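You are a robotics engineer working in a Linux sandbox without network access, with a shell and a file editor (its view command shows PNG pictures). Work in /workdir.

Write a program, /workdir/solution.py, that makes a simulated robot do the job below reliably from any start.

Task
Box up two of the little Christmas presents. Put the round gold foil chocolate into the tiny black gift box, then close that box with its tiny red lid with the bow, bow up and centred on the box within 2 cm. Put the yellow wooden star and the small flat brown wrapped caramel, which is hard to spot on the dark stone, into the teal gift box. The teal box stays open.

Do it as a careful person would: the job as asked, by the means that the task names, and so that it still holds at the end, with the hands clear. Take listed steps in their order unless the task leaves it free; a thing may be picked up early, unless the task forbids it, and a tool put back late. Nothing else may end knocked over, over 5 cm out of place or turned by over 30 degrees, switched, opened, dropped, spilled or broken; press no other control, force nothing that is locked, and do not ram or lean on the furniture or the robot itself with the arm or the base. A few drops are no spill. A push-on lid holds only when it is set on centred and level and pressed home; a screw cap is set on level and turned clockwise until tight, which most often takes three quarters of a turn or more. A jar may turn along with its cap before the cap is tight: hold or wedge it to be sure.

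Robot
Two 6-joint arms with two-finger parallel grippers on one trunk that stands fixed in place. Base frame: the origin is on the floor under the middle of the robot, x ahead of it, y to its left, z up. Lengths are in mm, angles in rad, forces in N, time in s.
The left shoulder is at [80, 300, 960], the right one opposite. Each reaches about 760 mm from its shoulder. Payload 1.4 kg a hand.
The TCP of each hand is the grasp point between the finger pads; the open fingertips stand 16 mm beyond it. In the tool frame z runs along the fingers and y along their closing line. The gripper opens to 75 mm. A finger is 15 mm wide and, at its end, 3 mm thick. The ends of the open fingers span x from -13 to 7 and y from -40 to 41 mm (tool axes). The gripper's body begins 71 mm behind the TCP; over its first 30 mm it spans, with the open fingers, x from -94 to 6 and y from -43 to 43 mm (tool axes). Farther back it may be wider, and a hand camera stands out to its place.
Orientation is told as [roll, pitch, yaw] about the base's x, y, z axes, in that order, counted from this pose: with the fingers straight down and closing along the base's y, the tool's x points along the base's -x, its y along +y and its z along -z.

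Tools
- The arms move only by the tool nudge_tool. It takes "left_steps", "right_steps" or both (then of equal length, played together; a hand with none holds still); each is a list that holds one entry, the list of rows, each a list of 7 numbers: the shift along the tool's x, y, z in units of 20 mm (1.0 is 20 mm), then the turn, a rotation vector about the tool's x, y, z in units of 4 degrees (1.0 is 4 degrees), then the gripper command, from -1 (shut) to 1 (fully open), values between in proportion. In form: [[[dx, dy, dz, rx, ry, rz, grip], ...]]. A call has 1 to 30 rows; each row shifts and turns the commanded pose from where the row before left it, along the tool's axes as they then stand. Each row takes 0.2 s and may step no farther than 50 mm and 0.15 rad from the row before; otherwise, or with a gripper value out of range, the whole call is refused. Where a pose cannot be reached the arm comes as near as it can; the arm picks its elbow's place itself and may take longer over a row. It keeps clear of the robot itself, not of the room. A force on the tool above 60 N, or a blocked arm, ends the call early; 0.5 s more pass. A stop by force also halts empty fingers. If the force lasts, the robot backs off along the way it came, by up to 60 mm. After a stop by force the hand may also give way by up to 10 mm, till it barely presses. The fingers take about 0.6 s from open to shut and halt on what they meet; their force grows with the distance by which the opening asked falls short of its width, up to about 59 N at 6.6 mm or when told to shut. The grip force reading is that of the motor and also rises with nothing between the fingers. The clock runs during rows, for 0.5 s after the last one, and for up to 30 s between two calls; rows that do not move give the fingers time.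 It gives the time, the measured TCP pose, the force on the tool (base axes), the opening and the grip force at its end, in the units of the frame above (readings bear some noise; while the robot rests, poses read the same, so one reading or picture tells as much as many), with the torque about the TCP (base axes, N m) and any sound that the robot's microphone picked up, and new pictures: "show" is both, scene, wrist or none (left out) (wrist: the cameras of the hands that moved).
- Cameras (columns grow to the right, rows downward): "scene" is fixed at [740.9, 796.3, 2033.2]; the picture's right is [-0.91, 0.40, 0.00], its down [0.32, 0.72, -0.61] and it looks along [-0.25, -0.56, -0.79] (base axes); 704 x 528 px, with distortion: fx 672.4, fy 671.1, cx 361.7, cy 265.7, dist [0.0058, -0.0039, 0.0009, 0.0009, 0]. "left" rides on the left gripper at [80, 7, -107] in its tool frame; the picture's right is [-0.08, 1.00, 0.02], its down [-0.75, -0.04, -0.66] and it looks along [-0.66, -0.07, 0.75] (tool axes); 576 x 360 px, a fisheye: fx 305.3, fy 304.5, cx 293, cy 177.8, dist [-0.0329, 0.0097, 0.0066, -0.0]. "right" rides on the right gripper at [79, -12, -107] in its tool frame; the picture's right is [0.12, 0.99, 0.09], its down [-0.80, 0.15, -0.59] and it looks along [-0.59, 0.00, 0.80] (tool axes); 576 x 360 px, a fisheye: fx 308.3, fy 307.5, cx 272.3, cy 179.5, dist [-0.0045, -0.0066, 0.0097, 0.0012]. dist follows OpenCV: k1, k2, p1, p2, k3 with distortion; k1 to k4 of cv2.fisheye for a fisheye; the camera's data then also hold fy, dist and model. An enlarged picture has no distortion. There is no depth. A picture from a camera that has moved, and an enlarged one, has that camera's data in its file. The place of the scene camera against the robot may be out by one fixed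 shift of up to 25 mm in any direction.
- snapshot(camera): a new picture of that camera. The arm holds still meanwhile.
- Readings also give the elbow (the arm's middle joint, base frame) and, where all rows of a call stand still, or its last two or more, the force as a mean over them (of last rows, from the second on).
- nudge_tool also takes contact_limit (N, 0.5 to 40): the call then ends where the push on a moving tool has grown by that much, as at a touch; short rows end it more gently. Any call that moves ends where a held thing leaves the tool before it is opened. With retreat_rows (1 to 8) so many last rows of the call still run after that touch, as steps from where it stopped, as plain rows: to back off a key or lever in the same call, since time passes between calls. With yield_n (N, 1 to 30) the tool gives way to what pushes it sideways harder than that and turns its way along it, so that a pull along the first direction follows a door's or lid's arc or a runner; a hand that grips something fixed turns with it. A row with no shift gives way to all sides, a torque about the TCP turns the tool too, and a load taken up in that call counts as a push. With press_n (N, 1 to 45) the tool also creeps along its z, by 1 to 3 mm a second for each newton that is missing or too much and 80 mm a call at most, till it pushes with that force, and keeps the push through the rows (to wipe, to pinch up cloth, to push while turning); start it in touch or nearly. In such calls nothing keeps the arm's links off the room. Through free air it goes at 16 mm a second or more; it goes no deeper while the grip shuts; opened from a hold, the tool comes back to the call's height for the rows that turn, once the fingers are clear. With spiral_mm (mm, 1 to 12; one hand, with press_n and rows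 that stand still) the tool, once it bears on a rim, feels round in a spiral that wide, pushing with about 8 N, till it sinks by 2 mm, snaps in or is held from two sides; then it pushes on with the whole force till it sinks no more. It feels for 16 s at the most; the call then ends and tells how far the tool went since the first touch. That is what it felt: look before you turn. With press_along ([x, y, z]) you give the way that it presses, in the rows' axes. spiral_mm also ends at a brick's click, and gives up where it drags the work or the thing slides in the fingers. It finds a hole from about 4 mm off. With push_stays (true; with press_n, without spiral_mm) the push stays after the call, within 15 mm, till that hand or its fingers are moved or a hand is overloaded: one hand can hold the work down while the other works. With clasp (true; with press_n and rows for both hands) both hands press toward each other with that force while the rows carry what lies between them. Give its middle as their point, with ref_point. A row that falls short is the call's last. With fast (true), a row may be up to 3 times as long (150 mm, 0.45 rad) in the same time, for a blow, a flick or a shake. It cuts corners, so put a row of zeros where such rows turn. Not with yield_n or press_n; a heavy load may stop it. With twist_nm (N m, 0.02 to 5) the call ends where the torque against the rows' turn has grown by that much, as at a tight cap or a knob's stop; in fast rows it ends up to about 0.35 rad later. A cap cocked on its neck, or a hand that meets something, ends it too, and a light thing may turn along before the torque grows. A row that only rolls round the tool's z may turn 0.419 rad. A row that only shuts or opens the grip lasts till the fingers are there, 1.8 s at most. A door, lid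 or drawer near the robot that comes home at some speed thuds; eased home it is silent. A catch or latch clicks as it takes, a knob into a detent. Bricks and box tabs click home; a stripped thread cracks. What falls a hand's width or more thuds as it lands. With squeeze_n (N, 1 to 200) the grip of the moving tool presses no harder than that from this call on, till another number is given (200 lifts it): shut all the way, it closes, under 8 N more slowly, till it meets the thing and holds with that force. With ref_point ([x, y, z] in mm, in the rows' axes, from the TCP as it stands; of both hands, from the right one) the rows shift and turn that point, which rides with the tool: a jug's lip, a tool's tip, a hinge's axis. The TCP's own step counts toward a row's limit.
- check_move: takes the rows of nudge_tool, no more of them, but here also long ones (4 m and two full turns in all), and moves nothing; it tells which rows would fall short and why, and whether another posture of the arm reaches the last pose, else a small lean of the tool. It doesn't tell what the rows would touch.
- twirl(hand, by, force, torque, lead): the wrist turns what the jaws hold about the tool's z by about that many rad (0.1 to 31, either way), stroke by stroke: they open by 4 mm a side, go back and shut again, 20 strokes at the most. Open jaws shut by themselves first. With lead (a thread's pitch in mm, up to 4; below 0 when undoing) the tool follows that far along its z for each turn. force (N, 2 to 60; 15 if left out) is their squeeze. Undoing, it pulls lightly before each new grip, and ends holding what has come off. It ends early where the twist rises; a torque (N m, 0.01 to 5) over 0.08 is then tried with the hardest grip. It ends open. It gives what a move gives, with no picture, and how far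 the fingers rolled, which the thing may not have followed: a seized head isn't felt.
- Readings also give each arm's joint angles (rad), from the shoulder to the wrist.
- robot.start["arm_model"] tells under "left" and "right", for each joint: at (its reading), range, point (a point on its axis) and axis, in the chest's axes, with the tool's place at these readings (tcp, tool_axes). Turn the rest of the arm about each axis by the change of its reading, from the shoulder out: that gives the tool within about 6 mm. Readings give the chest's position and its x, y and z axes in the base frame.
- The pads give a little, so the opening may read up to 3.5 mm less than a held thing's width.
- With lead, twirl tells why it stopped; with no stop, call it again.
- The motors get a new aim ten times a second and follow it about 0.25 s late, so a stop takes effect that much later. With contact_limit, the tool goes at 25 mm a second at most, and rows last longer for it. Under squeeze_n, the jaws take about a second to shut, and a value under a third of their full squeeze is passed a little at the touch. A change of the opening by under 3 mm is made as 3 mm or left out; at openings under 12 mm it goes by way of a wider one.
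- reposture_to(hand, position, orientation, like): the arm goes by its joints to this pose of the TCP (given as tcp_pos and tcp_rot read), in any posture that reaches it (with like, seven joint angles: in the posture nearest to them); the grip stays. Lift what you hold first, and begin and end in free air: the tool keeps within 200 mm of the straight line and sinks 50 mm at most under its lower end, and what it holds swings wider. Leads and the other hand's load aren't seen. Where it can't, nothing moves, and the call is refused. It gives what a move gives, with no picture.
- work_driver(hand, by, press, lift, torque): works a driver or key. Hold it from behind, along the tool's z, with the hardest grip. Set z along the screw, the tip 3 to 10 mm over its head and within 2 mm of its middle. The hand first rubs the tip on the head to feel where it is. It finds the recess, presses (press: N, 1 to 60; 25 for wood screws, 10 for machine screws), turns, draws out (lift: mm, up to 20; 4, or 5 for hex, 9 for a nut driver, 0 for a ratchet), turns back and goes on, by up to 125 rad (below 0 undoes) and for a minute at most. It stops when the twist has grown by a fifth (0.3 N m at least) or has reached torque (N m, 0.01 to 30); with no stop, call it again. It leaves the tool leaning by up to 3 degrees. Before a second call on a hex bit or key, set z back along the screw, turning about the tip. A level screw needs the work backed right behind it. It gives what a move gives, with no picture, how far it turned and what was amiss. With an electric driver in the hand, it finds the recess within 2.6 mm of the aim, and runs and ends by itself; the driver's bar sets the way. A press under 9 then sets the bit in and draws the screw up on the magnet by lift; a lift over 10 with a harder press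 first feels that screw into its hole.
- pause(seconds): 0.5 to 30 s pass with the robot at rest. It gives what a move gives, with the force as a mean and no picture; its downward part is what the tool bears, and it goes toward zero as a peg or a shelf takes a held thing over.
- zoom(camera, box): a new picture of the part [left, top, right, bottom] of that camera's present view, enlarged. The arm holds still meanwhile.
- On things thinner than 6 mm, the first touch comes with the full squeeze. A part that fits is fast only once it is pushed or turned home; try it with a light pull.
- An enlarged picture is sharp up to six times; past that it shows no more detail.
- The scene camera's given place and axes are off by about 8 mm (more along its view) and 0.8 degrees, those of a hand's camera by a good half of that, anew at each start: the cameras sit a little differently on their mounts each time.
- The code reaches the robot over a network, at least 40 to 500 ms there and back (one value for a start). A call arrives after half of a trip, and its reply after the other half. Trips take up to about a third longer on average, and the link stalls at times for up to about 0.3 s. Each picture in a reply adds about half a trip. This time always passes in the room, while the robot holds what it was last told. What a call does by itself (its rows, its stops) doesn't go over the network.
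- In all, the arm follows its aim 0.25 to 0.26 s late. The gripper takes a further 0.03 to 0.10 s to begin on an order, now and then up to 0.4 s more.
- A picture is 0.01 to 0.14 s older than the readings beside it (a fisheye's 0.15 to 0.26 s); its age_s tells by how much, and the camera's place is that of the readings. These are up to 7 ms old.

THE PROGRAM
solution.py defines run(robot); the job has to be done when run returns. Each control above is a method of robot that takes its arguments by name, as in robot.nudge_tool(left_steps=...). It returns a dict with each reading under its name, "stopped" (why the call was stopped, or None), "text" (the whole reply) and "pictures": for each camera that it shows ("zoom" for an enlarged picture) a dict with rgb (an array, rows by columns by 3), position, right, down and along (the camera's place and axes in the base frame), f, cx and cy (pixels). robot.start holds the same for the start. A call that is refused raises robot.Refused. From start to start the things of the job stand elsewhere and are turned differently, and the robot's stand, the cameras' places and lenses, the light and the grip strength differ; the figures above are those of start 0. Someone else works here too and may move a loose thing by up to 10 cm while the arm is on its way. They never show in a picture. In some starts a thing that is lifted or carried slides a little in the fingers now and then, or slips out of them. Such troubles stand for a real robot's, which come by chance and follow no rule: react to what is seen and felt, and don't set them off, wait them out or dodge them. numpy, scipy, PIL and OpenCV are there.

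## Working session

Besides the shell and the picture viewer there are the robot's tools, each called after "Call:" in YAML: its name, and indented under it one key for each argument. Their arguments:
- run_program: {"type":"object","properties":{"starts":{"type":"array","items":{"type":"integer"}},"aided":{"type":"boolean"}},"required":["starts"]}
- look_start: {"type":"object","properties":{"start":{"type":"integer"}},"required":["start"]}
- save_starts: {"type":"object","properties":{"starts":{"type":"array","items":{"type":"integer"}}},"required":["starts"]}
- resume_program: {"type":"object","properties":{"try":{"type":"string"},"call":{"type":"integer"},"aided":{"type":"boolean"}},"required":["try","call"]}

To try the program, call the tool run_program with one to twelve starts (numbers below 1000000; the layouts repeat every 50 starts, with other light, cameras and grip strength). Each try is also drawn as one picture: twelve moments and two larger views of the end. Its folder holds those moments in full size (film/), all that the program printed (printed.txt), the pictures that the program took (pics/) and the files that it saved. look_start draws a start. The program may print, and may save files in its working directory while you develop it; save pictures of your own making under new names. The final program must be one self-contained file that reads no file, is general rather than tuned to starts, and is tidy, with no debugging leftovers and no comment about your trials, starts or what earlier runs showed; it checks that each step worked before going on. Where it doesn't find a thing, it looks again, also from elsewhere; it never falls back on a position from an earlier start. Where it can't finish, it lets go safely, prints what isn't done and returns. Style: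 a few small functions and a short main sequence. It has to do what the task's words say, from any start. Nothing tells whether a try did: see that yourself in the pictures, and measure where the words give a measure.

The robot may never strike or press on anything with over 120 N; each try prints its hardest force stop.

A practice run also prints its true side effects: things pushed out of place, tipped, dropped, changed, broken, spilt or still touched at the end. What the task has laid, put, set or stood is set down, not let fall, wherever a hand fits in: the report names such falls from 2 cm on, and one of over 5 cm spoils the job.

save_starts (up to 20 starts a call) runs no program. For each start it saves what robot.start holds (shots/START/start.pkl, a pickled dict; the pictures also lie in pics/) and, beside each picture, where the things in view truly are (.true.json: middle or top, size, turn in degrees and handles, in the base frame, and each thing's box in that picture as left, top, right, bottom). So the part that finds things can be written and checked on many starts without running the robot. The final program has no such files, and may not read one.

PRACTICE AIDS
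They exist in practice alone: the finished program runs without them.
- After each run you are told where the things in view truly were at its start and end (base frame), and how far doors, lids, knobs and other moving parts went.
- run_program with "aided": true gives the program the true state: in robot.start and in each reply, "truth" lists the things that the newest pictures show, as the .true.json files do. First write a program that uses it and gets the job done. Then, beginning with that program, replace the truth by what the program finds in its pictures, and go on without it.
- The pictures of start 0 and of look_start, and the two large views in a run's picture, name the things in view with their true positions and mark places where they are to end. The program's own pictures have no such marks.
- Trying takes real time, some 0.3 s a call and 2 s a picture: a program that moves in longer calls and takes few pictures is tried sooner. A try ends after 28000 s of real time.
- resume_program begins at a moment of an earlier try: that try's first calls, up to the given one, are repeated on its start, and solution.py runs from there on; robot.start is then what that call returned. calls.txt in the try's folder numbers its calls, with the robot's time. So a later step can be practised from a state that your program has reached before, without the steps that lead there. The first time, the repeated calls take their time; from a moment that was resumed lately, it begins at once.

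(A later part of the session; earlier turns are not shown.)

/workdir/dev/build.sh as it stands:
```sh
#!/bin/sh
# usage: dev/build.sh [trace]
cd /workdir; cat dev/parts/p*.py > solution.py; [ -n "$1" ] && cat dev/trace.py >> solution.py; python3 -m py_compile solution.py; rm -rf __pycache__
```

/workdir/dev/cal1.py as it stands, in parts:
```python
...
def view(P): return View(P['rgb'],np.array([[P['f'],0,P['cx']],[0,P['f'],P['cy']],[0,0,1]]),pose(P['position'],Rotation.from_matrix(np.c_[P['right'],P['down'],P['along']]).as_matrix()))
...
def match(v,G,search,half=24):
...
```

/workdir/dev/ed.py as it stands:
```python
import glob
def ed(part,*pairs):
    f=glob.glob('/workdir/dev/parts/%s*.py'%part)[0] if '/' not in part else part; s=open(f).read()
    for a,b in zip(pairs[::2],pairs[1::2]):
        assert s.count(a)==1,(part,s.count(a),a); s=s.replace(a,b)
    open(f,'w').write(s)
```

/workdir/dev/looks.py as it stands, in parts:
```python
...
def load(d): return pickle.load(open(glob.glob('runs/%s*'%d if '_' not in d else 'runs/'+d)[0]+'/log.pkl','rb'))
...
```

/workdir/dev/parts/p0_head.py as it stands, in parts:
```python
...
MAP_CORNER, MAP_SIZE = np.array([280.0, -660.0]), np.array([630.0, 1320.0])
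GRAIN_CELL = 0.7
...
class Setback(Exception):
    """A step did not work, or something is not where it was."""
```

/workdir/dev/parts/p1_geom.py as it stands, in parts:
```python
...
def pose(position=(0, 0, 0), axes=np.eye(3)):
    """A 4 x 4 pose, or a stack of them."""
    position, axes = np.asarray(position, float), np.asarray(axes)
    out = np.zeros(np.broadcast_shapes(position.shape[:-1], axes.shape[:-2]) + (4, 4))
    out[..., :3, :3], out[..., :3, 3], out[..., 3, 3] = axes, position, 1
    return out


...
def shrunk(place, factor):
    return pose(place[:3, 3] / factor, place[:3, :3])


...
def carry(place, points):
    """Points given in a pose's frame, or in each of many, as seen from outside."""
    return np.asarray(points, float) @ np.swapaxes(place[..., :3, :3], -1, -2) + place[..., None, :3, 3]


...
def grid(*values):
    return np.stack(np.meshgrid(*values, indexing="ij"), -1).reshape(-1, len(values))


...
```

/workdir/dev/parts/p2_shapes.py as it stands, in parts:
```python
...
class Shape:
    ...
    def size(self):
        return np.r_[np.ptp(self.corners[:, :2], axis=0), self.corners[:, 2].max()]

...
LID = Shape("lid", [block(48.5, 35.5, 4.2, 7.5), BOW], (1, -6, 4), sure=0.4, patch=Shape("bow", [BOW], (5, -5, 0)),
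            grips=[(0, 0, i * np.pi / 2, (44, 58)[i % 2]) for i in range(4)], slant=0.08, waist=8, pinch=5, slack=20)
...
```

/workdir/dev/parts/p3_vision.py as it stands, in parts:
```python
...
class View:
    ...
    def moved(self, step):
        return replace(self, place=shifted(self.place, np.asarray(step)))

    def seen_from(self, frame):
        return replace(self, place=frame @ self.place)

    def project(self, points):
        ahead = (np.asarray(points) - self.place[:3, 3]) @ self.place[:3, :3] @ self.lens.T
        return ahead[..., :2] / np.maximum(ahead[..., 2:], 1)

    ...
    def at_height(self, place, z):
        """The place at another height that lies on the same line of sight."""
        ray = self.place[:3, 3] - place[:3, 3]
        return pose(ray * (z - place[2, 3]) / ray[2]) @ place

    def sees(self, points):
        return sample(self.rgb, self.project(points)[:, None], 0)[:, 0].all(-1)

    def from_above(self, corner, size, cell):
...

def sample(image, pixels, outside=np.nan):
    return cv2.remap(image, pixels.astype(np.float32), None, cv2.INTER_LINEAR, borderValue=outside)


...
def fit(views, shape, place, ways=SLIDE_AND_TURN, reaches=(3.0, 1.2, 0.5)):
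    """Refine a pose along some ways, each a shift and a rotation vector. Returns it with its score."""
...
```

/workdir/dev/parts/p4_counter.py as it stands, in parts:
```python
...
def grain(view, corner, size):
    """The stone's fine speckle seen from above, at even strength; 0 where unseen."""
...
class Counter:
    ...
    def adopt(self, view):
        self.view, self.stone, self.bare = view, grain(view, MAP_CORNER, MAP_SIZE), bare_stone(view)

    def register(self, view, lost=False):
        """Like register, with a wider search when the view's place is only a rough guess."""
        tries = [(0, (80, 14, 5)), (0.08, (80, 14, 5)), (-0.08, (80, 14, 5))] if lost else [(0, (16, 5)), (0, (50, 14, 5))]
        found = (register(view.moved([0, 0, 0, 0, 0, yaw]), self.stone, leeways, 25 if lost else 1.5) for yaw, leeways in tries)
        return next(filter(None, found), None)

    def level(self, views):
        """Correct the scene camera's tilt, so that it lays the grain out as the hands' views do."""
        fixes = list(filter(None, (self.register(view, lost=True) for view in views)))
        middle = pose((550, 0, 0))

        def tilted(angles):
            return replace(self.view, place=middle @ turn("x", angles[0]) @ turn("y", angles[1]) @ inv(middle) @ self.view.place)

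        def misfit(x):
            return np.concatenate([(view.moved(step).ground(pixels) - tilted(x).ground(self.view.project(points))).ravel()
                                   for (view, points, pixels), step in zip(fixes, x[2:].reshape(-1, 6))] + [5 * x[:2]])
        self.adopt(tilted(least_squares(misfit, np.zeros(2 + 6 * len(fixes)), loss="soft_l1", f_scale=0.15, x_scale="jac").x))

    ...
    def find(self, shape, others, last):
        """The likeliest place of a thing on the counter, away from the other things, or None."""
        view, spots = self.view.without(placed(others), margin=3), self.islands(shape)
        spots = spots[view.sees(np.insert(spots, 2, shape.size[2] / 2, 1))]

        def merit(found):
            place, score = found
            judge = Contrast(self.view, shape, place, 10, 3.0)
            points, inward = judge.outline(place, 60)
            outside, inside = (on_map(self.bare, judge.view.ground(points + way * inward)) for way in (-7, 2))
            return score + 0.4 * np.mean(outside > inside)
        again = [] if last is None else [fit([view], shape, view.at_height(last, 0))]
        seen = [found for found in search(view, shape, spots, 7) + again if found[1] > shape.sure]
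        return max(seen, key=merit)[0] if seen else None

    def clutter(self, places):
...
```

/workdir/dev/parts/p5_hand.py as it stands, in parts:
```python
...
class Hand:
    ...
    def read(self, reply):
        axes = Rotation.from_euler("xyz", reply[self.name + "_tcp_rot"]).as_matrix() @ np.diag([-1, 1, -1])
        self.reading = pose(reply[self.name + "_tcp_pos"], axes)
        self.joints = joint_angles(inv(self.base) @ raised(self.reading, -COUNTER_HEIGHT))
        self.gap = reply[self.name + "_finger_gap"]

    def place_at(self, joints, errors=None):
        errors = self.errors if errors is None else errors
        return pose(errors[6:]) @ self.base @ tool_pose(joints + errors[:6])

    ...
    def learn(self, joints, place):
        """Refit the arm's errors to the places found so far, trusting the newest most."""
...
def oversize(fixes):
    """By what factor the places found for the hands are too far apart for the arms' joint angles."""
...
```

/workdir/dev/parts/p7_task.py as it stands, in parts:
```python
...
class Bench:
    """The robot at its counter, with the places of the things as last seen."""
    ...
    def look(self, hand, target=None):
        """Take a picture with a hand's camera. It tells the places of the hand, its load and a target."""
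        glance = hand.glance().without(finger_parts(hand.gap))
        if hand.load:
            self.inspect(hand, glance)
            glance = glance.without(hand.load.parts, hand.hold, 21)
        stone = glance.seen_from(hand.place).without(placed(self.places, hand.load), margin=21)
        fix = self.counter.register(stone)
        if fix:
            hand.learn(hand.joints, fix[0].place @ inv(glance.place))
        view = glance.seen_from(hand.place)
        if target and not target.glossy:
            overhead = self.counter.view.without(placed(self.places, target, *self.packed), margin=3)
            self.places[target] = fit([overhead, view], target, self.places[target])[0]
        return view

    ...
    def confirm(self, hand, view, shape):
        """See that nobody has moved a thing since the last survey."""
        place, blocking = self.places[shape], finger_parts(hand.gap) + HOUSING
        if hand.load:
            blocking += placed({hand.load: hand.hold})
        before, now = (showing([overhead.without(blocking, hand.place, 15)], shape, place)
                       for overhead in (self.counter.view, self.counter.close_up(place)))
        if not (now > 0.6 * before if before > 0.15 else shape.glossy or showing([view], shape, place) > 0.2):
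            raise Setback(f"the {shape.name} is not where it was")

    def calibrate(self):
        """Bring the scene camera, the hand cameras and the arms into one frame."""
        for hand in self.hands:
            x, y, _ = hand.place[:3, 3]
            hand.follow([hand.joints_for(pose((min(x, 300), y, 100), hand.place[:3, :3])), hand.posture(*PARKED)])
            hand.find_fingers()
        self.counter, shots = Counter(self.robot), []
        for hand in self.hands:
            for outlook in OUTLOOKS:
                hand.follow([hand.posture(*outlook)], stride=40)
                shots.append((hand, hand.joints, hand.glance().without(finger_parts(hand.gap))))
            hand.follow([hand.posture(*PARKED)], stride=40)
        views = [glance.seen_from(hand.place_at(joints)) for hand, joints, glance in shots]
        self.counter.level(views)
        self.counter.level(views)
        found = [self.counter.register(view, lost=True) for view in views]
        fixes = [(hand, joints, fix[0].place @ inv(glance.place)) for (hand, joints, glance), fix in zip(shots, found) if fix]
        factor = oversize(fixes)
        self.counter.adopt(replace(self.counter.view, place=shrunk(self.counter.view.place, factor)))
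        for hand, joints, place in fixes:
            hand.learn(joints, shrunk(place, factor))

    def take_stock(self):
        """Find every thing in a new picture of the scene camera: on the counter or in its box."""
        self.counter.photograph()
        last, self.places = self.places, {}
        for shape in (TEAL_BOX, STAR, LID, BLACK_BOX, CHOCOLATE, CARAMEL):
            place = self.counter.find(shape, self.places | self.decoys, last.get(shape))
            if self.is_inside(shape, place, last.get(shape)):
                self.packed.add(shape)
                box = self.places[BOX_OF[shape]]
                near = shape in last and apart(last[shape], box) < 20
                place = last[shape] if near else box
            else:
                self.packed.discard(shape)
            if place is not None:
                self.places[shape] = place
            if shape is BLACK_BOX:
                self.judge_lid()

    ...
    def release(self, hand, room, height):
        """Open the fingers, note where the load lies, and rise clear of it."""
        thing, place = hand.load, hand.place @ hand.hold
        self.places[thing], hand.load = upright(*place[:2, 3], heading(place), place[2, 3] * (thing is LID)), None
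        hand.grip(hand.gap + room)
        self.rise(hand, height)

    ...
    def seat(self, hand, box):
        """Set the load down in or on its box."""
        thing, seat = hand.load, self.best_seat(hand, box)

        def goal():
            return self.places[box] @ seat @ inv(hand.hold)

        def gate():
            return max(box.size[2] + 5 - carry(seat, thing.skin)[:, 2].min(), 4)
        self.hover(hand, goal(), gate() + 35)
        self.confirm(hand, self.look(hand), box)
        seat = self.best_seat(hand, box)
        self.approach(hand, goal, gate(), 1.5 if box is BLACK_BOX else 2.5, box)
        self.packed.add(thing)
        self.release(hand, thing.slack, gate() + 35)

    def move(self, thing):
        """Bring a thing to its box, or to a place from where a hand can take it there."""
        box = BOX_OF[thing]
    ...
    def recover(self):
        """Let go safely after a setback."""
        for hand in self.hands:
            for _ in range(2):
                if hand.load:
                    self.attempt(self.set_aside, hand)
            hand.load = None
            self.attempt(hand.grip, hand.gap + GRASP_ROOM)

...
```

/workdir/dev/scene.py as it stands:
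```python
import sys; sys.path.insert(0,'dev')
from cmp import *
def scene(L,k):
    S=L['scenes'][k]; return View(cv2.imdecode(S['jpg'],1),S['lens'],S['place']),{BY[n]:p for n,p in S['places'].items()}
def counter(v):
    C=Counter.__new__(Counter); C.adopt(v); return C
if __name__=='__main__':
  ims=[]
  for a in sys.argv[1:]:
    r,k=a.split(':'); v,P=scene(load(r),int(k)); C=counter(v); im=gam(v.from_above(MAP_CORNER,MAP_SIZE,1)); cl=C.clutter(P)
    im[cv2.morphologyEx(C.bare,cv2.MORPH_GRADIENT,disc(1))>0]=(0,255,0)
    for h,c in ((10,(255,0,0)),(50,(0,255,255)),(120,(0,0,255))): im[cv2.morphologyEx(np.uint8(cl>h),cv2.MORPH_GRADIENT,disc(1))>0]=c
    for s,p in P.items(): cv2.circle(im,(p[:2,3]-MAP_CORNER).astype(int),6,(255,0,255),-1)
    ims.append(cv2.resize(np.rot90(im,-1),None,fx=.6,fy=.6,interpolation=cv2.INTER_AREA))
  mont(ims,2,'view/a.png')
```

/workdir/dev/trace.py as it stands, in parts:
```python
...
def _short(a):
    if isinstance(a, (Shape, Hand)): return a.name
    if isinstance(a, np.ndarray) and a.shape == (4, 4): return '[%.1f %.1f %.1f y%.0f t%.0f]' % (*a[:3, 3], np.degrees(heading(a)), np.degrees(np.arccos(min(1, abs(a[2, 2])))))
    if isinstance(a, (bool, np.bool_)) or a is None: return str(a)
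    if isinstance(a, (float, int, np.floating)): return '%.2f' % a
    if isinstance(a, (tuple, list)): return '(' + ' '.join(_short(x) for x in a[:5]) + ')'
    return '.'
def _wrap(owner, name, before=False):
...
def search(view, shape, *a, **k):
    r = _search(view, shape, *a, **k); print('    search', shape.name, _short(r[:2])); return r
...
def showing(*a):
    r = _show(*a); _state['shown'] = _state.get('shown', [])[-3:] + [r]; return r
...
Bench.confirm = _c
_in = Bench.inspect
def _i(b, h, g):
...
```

View /workdir/view/b.png

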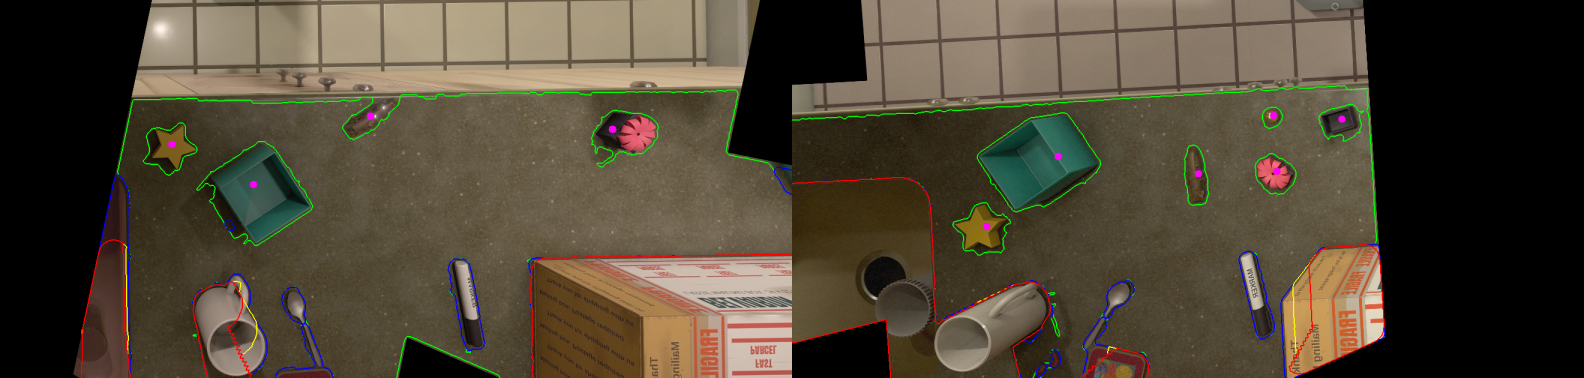

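View /workdir/view/a.png

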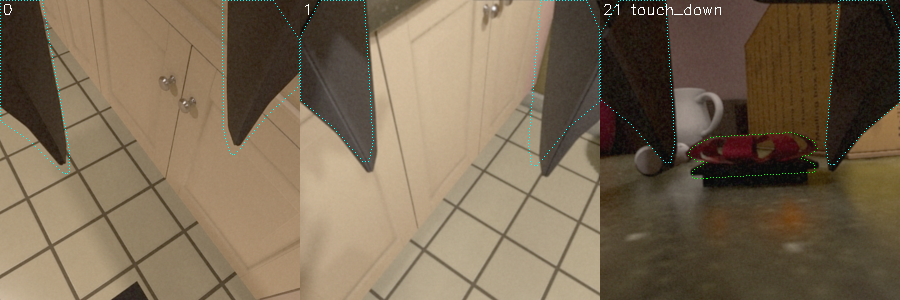

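```bash
cd /workdir; cat > /tmp/e.py <<'E'
import sys; sys.path.insert(0,'dev')
from ed import ed
ed('p3','''        return sample(self.rgb, self.project(points)[:, None], 0)[:, 0].all(-1)
''','''        return ndimage.map_coordinates(self.rgb[..., 0], self.project(points).T[::-1], order=0) > 0
''','''def sample(image, pixels, outside=np.nan):
    return cv2.remap(image, pixels.astype(np.float32), None, cv2.INTER_LINEAR, borderValue=outside)''','''def sample(image, pixels):
    return cv2.remap(image, pixels.astype(np.float32), None, cv2.INTER_LINEAR, borderValue=np.nan)''')
s=open('dev/parts/p4_counter.py').read()
a=s.index('    def register(self'); b=s.index('        middle = pose((550')
s=s[:a]+'''    def extend(self, view):
        """Add the grain that a hand's camera sees nearby and the scene camera does not."""
        near = cv2.circle(np.zeros_like(self.stone), np.int32((view.place[:2, 3] - MAP_CORNER) / GRAIN_CELL), 420, 1, -1)
        self.stone = np.where(self.stone == 0, near * grain(view, MAP_CORNER, MAP_SIZE), self.stone)

    def register(self, view, lost=False):
        """Like register; for a camera that may be lost, many other tilts of it are tried too."""
        tries = [(view, (16, 5), 2), (view, (50, 14, 5), 3)]
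        if lost:
            tilts = sorted(grid([0, 1, -1, 2, -2], [0, 1, -1], [0, 1.5, -1.5]), key=norm)
            tries = [(view.moved(np.r_[0, 0, 0, 0.07 * view.place[:3, :3] @ tilt]), (80, 14, 5), 25) for tilt in tilts]
        return next(filter(None, (register(guess, self.stone, *search) for guess, *search in tries)), None)

    def level(self, fixes):
        """Correct the scene camera's tilt, so that it lays the grain out as the hands' registered views do."""
'''+s[b:]
open('dev/parts/p4_counter.py','w').write(s)
ed('p4','*search) for guess, *search in','*how) for guess, *how in','''        again = [] if last is None else [fit([view], shape, view.at_height(last, 0))]
''','''        again = [] if last is None else [fit([view], shape, view.at_height(last, 0))]
        if again and view.sees(carry(last, shape.skin)).mean() < 0.8:
            return again[0][0] if again[0][1] > shape.sure else view.at_height(last, 0)
''','''away from the other things, or None."""''','''away from the others, or None. Out of sight, it stays."""''')
s=open('dev/parts/p7_task.py').read()
a=s.index('        views = [glance.seen_from'); b=s.index('    def take_stock(')
s=s[:a]+'''        for lost in (True, True, False):
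            self.counter.level([fix for _, _, _, fix in self.locate(shots, lost)])
        located = [entry[:3] for entry in self.locate(shots, True)]
        factor = oversize(located)
        self.counter.adopt(replace(self.counter.view, place=shrunk(self.counter.view.place, factor)))
        for hand, joints, place in 2 * located:
            hand.learn(joints, shrunk(place, factor))

    def locate(self, shots, lost):
        """For each of the hands' pictures that matches the grain: hand, joint angles, place and match."""
        located = []
        for hand, joints, glance in shots:
            fix = self.counter.register(glance.seen_from(hand.place_at(joints)), lost)
            if fix:
                located.append((hand, joints, fix[0].place @ inv(glance.place), fix))
                hand.learn(*located[-1][1:3])
        if not all(hand.fixes for hand in self.hands):
            raise Setback("a hand's camera does not recognise the counter")
        return located

'''+s[b:]
open('dev/parts/p7_task.py','w').write(s)
ed('p7','for lost in (True, True, False):','for _ in range(2):','self.locate(shots, lost)])','self.locate(shots)])','self.locate(shots, True)','self.locate(shots)','def locate(self, shots, lost)','def locate(self, shots)','place_at(joints)), lost)','place_at(joints)), lost=True)',
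'''            hand.learn(hand.joints, fix[0].place @ inv(glance.place))
''','''            hand.learn(hand.joints, fix[0].place @ inv(glance.place))
            self.counter.extend(fix[0])
''','''        if not (now > 0.6 * before if before > 0.15 else shape.glossy or showing([view], shape, place) > 0.2):
''','''        if before > 0.2:
            there = now > 0.6 * before
        else:
            there = shape.glossy or search(view, shape, place[:2, 3] + grid(*[np.arange(-18, 19, 3)] * 2), 1)[0][1] > 0.3
        if not there:
            del self.places[shape]
''','''        self.release(hand, thing.slack, gate() + 35)
''','''        self.release(hand, thing.slack, gate() + 35)
        if thing is LID and fit([self.look(hand)], LID, self.places[LID])[1] < 0.3:
            del self.places[LID]
''')
ed('dev/trace.py',"_in = Bench.inspect","""_lo = Bench.locate
def _loc(b, s):
    r = _lo(b, s); print('located', [(e[0].name[0], len(e[3][1])) for e in r]); return r
Bench.locate = _loc
_wrap(None, 'oversize')
_in = Bench.inspect""","'%.2f' % a","'%.3g' % a")
E
python3 /tmp/e.py; dev/build.sh t; grep -n "there = shape" -B8 -A5 dev/parts/p7_task.py | head -30; python3 - <<'E'
import json
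N=['foil chocolate','small gift box','lid with a bow','wooden star','wrapped caramel','gift box']
o=[]
for s in range(40):
    T={t['name']:t for t in json.load(open(f'/workdir/shots/{s}/pics/000_scene.true.json'))['things']}
    k=[k for k in T[N[1]] if 'box' in k][0] if N[1] in T else None
    m=[(min(T[n][k][0],T[n][k][1],704-T[n][k][2],528-T[n][k][3]) if n in T else -1,n[:5]) for n in N]
    if min(m)[0]<25: o.append((s,min(m)))
print(o)
E
```

```text
95-        place, blocking = self.places[shape], finger_parts(hand.gap) + HOUSING
96-        if hand.load:
97-            blocking += placed({hand.load: hand.hold})
98-        before, now = (showing([overhead.without(blocking, hand.place, 15)], shape, place)
99-                       for overhead in (self.counter.view, self.counter.close_up(place)))
100-        if before > 0.2:
101-            there = now > 0.6 * before
102-        else:
103:            there = shape.glossy or search(view, shape, place[:2, 3] + grid(*[np.arange(-18, 19, 3)] * 2), 1)[0][1] > 0.3
104-        if not there:
105-            del self.places[shape]
106-            raise Setback(f"the {shape.name} is not where it was")
107-
108-    def calibrate(self):
[(2, (16, 'small')), (6, (20, 'lid w')), (8, (21, 'lid w')), (9, (19, 'woode')), (13, (11, 'gift ')), (14, (20, 'woode')), (16, (-1, 'gift ')), (28, (10, 'lid w')), (32, (1, 'small')), (37, (-23, 'gift '))]
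```

```bash
cd /workdir && cat > /tmp/e.py <<'E'
import sys; sys.path.insert(0,'dev')
from ed import ed
ed('p7','''            del self.places[shape]
            raise Setback(f"the {shape.name} is not where it was")
''','''            self.lose(shape)
            raise Setback(f"the {shape.name} is not where it was")

    def lose(self, shape):
        """Forget a thing's place, and until the next survey keep clear of where it may be."""
        middle = np.int32(self.places.pop(shape)[:2, 3] - MAP_CORNER)
        nearby = cv2.circle(np.zeros_like(self.clutter), middle, int(100 + shape.radius), shape.size[2], -1)
        self.clutter = np.maximum(self.clutter, nearby)
''','            del self.places[LID]\n','            self.lose(LID)\n')
E
python3 /tmp/e.py; dev/build.sh t; cat > dev/rep.py <<'E'
import sys,re; sys.path.insert(0,'dev')
from cmp import *
# compact account of runs: moves, setbacks, weak readings
for pat in sys.argv[1:]:
  for d in sorted(glob.glob('runs/'+pat+('*' if '_' not in pat else ''))):
    o=d[9:]+':'; T=open(d+'/printed.txt').read()
    for l in T.splitlines():
        if m:=re.search(r'oversize.*-> (\S+)',l): o+=' x'+m[1]
        if l.startswith('located'): o+=' L%d'%l.count('(')
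        if m:=re.match(r'#(\d+) pick . (\w)\w+ (\w\w\w)\w* .* t(\d+)',l): o+=' |#%s %s-%s%s'%m.groups()
        if m:=re.match(r'#\d+ (stage|seat|recover|look_around|set_aside)',l): o+=' '+m[1]
        if m:=re.match(r'SETBACK #\d+ (.*)',l): o+=' !!'+m[1][:50]
        if m:=re.search(r'grip (0.0|39.0|53.0) -> gap (\S+)',l): o+=' g'+m[2]
        if 'reg NONE' in l: o+='?'
        if 'SLID' in l or 'CRASH' in l or 'Not done' in l: o+=' '+l.strip()
        if (m:=re.search(r'confirm .*\((\S+) (\S+)\) wrist',l)) and float(m[2])<0.75*float(m[1]): o+=' c(%s %s)'%m.groups()
        if l.startswith('#') and 'take_stock' in l: A=[]; 
        if m:=re.search(r'area .* (\d+)$',l): A.append(m[1])
        if l.startswith('  stock') and A: o+=' a'+','.join(A)
    print(o)
E
```

```text
(no output)
```

Call:
run_program:
  starts: [2,11,37,32]
  aided: true

```text
start 2: the program ran to its end; ended at 262 s after 226 calls; force stops 0; side effects: none; picture: runs/022_start2/film.png
truly, at the start (base frame, mm): foil chocolate middle [488.0, -154.0, 925.0], turned 132.0 degrees; small gift box middle [495.0, -269.0, 930.0], turned 74.0 degrees; lid with a bow middle [582.0, -159.0, 926.0], turned -53.0 degrees; wooden star middle [677.0, 332.0, 924.0], turned -57.0 degrees; gift box middle [556.0, 210.0, 947.0], turned -34.0 degrees; wrapped caramel middle [587.0, -28.0, 926.0], turned 101.0 degrees; front packing tape middle [709.0, -320.0, 1001.0], turned -93.0 degrees; mug middle [798.0, 255.0, 965.0], turned -140.0 degrees; box lid middle [580.0, -636.0, 937.0], turned -88.0 degrees; teaspoon middle [823.0, 127.0, 920.0], turned -147.0 degrees
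truly, at the end (base frame, mm): foil chocolate middle [497.0, -270.0, 929.0], turned 108.0 degrees; small gift box middle [496.0, -269.0, 930.0], turned 73.0 degrees; lid with a bow middle [497.0, -269.0, 951.0], turned -107.0 degrees; wooden star middle [558.0, 216.0, 928.0], turned -17.0 degrees; gift box middle [556.0, 210.0, 947.0], turned -34.0 degrees; wrapped caramel middle [554.0, 214.0, 946.0], turned 118.0 degrees; box lid middle [580.0, -636.0, 937.0], turned -88.0 degrees
truly, parts that move: top kitchen chest drawer slides from 0 (shut) to 585 (open) mm: 0 at the start, 0 to 0 on the way, 0 at the end; second kitchen chest drawer slides from 0 (shut) to 585 (open) mm: 0 at the start, 0 to 0 on the way, 0 at the end
                                                                                                                                                                                                                                                                                                                                                                                                                                                                                                                                                                                                                                                                                                                                                                                                                                                                                                                                                                                                                                                                                                                                                                                                                                                                                                                                                                                                                                                                                                                                                                                                                                                                                                                       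                                                                                                                                                                                                                                                                                                                                                                                                                                                                                                                                                                                                                                                                                                                                                                                                                                                           real 357 s cpu 48

start 11: the program ran to its end; ended at 297 s after 217 calls; force stops 0; side effects: none; picture: runs/022_start11/film.png
truly, at the start (base frame, mm): foil chocolate middle [604.0, 6.0, 924.0], turned -18.0 degrees; small gift box middle [499.0, -344.0, 928.0], turned 40.0 degrees; lid with a bow middle [668.0, -138.0, 925.0], turned -103.0 degrees; wooden star middle [521.0, 373.0, 923.0], turned -172.0 degrees; gift box middle [588.0, 244.0, 946.0], turned 57.0 degrees; wrapped caramel middle [478.0, 51.0, 924.0], turned 162.0 degrees; front packing tape middle [711.0, -298.0, 1000.0], turned -91.0 degrees
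truly, at the end (base frame, mm): foil chocolate middle [504.0, -348.0, 928.0], turned -113.0 degrees; small gift box middle [502.0, -347.0, 928.0], turned 36.0 degrees; lid with a bow middle [502.0, -348.0, 949.0], turned -144.0 degrees; wooden star middle [586.0, 240.0, 927.0], turned 167.0 degrees; gift box middle [588.0, 244.0, 946.0], turned 57.0 degrees; wrapped caramel middle [589.0, 240.0, 944.0], turned 120.0 degrees; box lid middle [548.0, -677.0, 936.0], turned -119.0 degrees
truly, parts that move: top kitchen chest drawer slides from 0 (shut) to 585 (open) mm: 0 at the start, 0 to 0 on the way, 0 at the end; second kitchen chest drawer slides from 0 (shut) to 585 (open) mm: 0 at the start, 0 to 0 on the way, 0 at the end
                                                                                                                                                                                                                                                                                                                                                                                                                                                                                                                                                                                                                                                                                                                                                                                                                                                                                                                                                                                                                                                                                                                                                                                                                                                                                                                                                                                                                                                                                                                                                                                                                                                                                                                      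                                                                                                                                                                                                                                                                                                                                                                                                                                                                                                                                                                                                                                                                                                                                                                                                                                                            real 377 s cpu 49

start 37: the program ran to its end; ended at 1120 s after 795 calls; force stops 0; side effects: none; picture: runs/022_start37/film.png
truly, at the start (base frame, mm): foil chocolate middle [580.0, -157.0, 928.0], turned -144.0 degrees; small gift box middle [433.0, -46.0, 933.0], turned -46.0 degrees; lid with a bow middle [434.0, -398.0, 929.0], turned 54.0 degrees; wooden star middle [429.0, 345.0, 927.0], turned 165.0 degrees; gift box middle [630.0, 166.0, 950.0], turned 3.0 degrees; wrapped caramel middle [420.0, 34.0, 929.0], turned 164.0 degrees; front packing tape middle [643.0, -286.0, 1004.0], turned -89.0 degrees; box lid middle [509.0, -669.0, 940.0], turned -95.0 degrees; top kitchen chest drawer middle [651.0, 11.0, 787.0], slid to 0.0 (shut 0.0, open 585.0); mug middle [723.0, 313.0, 969.0], turned -78.0 degrees; marker pen middle [699.0, -87.0, 928.0], turned -99.0 degrees
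truly, at the end (base frame, mm): foil chocolate middle [433.0, -46.0, 932.0], turned -131.0 degrees; small gift box middle [433.0, -46.0, 933.0], turned -46.0 degrees; lid with a bow middle [433.0, -46.0, 954.0], turned 134.0 degrees; wooden star middle [437.0, 355.0, 927.0], turned 154.0 degrees; gift box middle [630.0, 166.0, 950.0], turned 3.0 degrees; wrapped caramel middle [430.0, 20.0, 929.0], turned 157.0 degrees; box lid middle [509.0, -669.0, 940.0], turned -95.0 degrees; front packing tape middle [643.0, -286.0, 1004.0], turned -89.0 degrees
truly, parts that move: top kitchen chest drawer slides from 0 (shut) to 585 (open) mm: 0 at the start, 0 to 0 on the way, 0 at the end; second kitchen chest drawer slides from 0 (shut) to 585 (open) mm: 0 at the start, 0 to 0 on the way, 0 at the end
                                                                                                                                                                                                                                                                                                                                                                                                                                                                                                                                                                                                                                                                                                                                                                                                                                                                                                                                                                                                                                                                                                                                                                                                                                                                                                                                                                                                                                                                                                                                                                                                                                                   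                                                                                                                                                                                                                                                                                                                                                          #136 the teal box is not where it was; #183 the teal box is not where it was; #229 the teal box is not where it was; #274 the teal box is not where it was; #320 the teal box is not where it was; #366 the teal box is not where it was; #414 the teal box is not where it was; #465 the teal box is not where it was; #514 the teal box is not where it was; #564 the teal box is not where it was; #615 the teal box is not where it was; #665 the teal box is not where it was; #715 the teal box is not where it was; #765 the teal box is not where it was;  real 1223 s cpu 170

start 32: the program ran to its end; ended at 426 s after 288 calls; force stops 0; side effects: none; picture: runs/022_start32/film.png
truly, at the start (base frame, mm): foil chocolate middle [592.0, -282.0, 911.0], turned 142.0 degrees; small gift box middle [529.0, -304.0, 916.0], turned -27.0 degrees; lid with a bow middle [466.0, -254.0, 912.0], turned -137.0 degrees; wooden star middle [574.0, 267.0, 910.0], turned -137.0 degrees; gift box middle [489.0, 115.0, 933.0], turned -103.0 degrees; wrapped caramel middle [480.0, -38.0, 912.0], turned -59.0 degrees; mug middle [773.0, 186.0, 952.0], turned -98.0 degrees; front packing tape middle [675.0, -393.0, 987.0], turned -93.0 degrees; marker pen middle [745.0, -199.0, 911.0], turned -103.0 degrees
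truly, at the end (base frame, mm): foil chocolate middle [531.0, -303.0, 915.0], turned -176.0 degrees; small gift box middle [529.0, -304.0, 916.0], turned -27.0 degrees; lid with a bow middle [530.0, -304.0, 937.0], turned 153.0 degrees; wooden star middle [491.0, 113.0, 914.0], turned -146.0 degrees; gift box middle [489.0, 115.0, 933.0], turned -103.0 degrees; wrapped caramel middle [480.0, -38.0, 912.0], turned -59.0 degrees
truly, parts that move: top kitchen chest drawer slides from 0 (shut) to 585 (open) mm: 0 at the start, 0 to 0 on the way, 0 at the end; second kitchen chest drawer slides from 0 (shut) to 585 (open) mm: 0 at the start, 0 to 0 on the way, 0 at the end
                                                                                                                                                                                                                                                                                                                                                                                                                                                                                                                                                                                                                                                                                                                                                                                                                                                                                                                                                                                                                                                                                                                                                                                                                                                                                                                                                                                                                                                                                                                                                                                                                                                                                                                                                                                 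                                                                                                                                                                                                                                                                                                                                                                                                                                                                                                                      #180 the caramel is not where it was; #196 the caramel is not where it was; #212 the caramel is not where it was; #228 the caramel is not where it was; #244 the caramel is not where it was; #260 the caramel is not where it was; #276 the caramel is not where it was;  real 498 s cpu 77
```

```bash
cd /workdir && ls dev dev/parts runs | head -120 && wc -l dev/parts/*
```

```text
dev:
base.py
build.sh
cal1.py
car1.py
car2.py
car3.py
cmp.py
collect1.py
ed.py
far.py
feat1.py
find1.py
find2.py
fing1.py
fric.py
inhand.py
lib.py
lid1.py
lid2.py
lid3.py
lid4.py
looks.py
maps.py
mont.py
moves.py
parts
parts_v1
plan1.py
reg1.py
reg2.py
rep.py
sc1.py
sc2.py
scene.py
stone1.py
t_ctl.py
t_ctl2.py
t_lid.py
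t_shape.py
t_star.py
tab.py
trace.py
truth.py

dev/parts:
p0_head.py
p1_geom.py
p2_shapes.py
p3_vision.py
p4_counter.py
p5_hand.py
p6_plan.py
p7_task.py

runs:
003_start3
004_start3
005_start3
006_start3
007_start0
007_start1
007_start10
007_start11
007_start12
007_start2
007_start4
007_start5
007_start6
007_start7
007_start8
007_start9
009_start10
009_start9
010_start9
011_start9
012_start3
013_start3
014_start3
015_start3
016_start3
017_start3
018_start3
019_start0
019_start11
019_start19
019_start23
020_start3
021_start11
021_start2
022_start11
022_start2
022_start32
022_start37
   39 dev/parts/p0_head.py
   79 dev/parts/p1_geom.py
  110 dev/parts/p2_shapes.py
  152 dev/parts/p3_vision.py
  173 dev/parts/p4_counter.py
  122 dev/parts/p5_hand.py
  126 dev/parts/p6_plan.py
  332 dev/parts/p7_task.py
 1133 total
```

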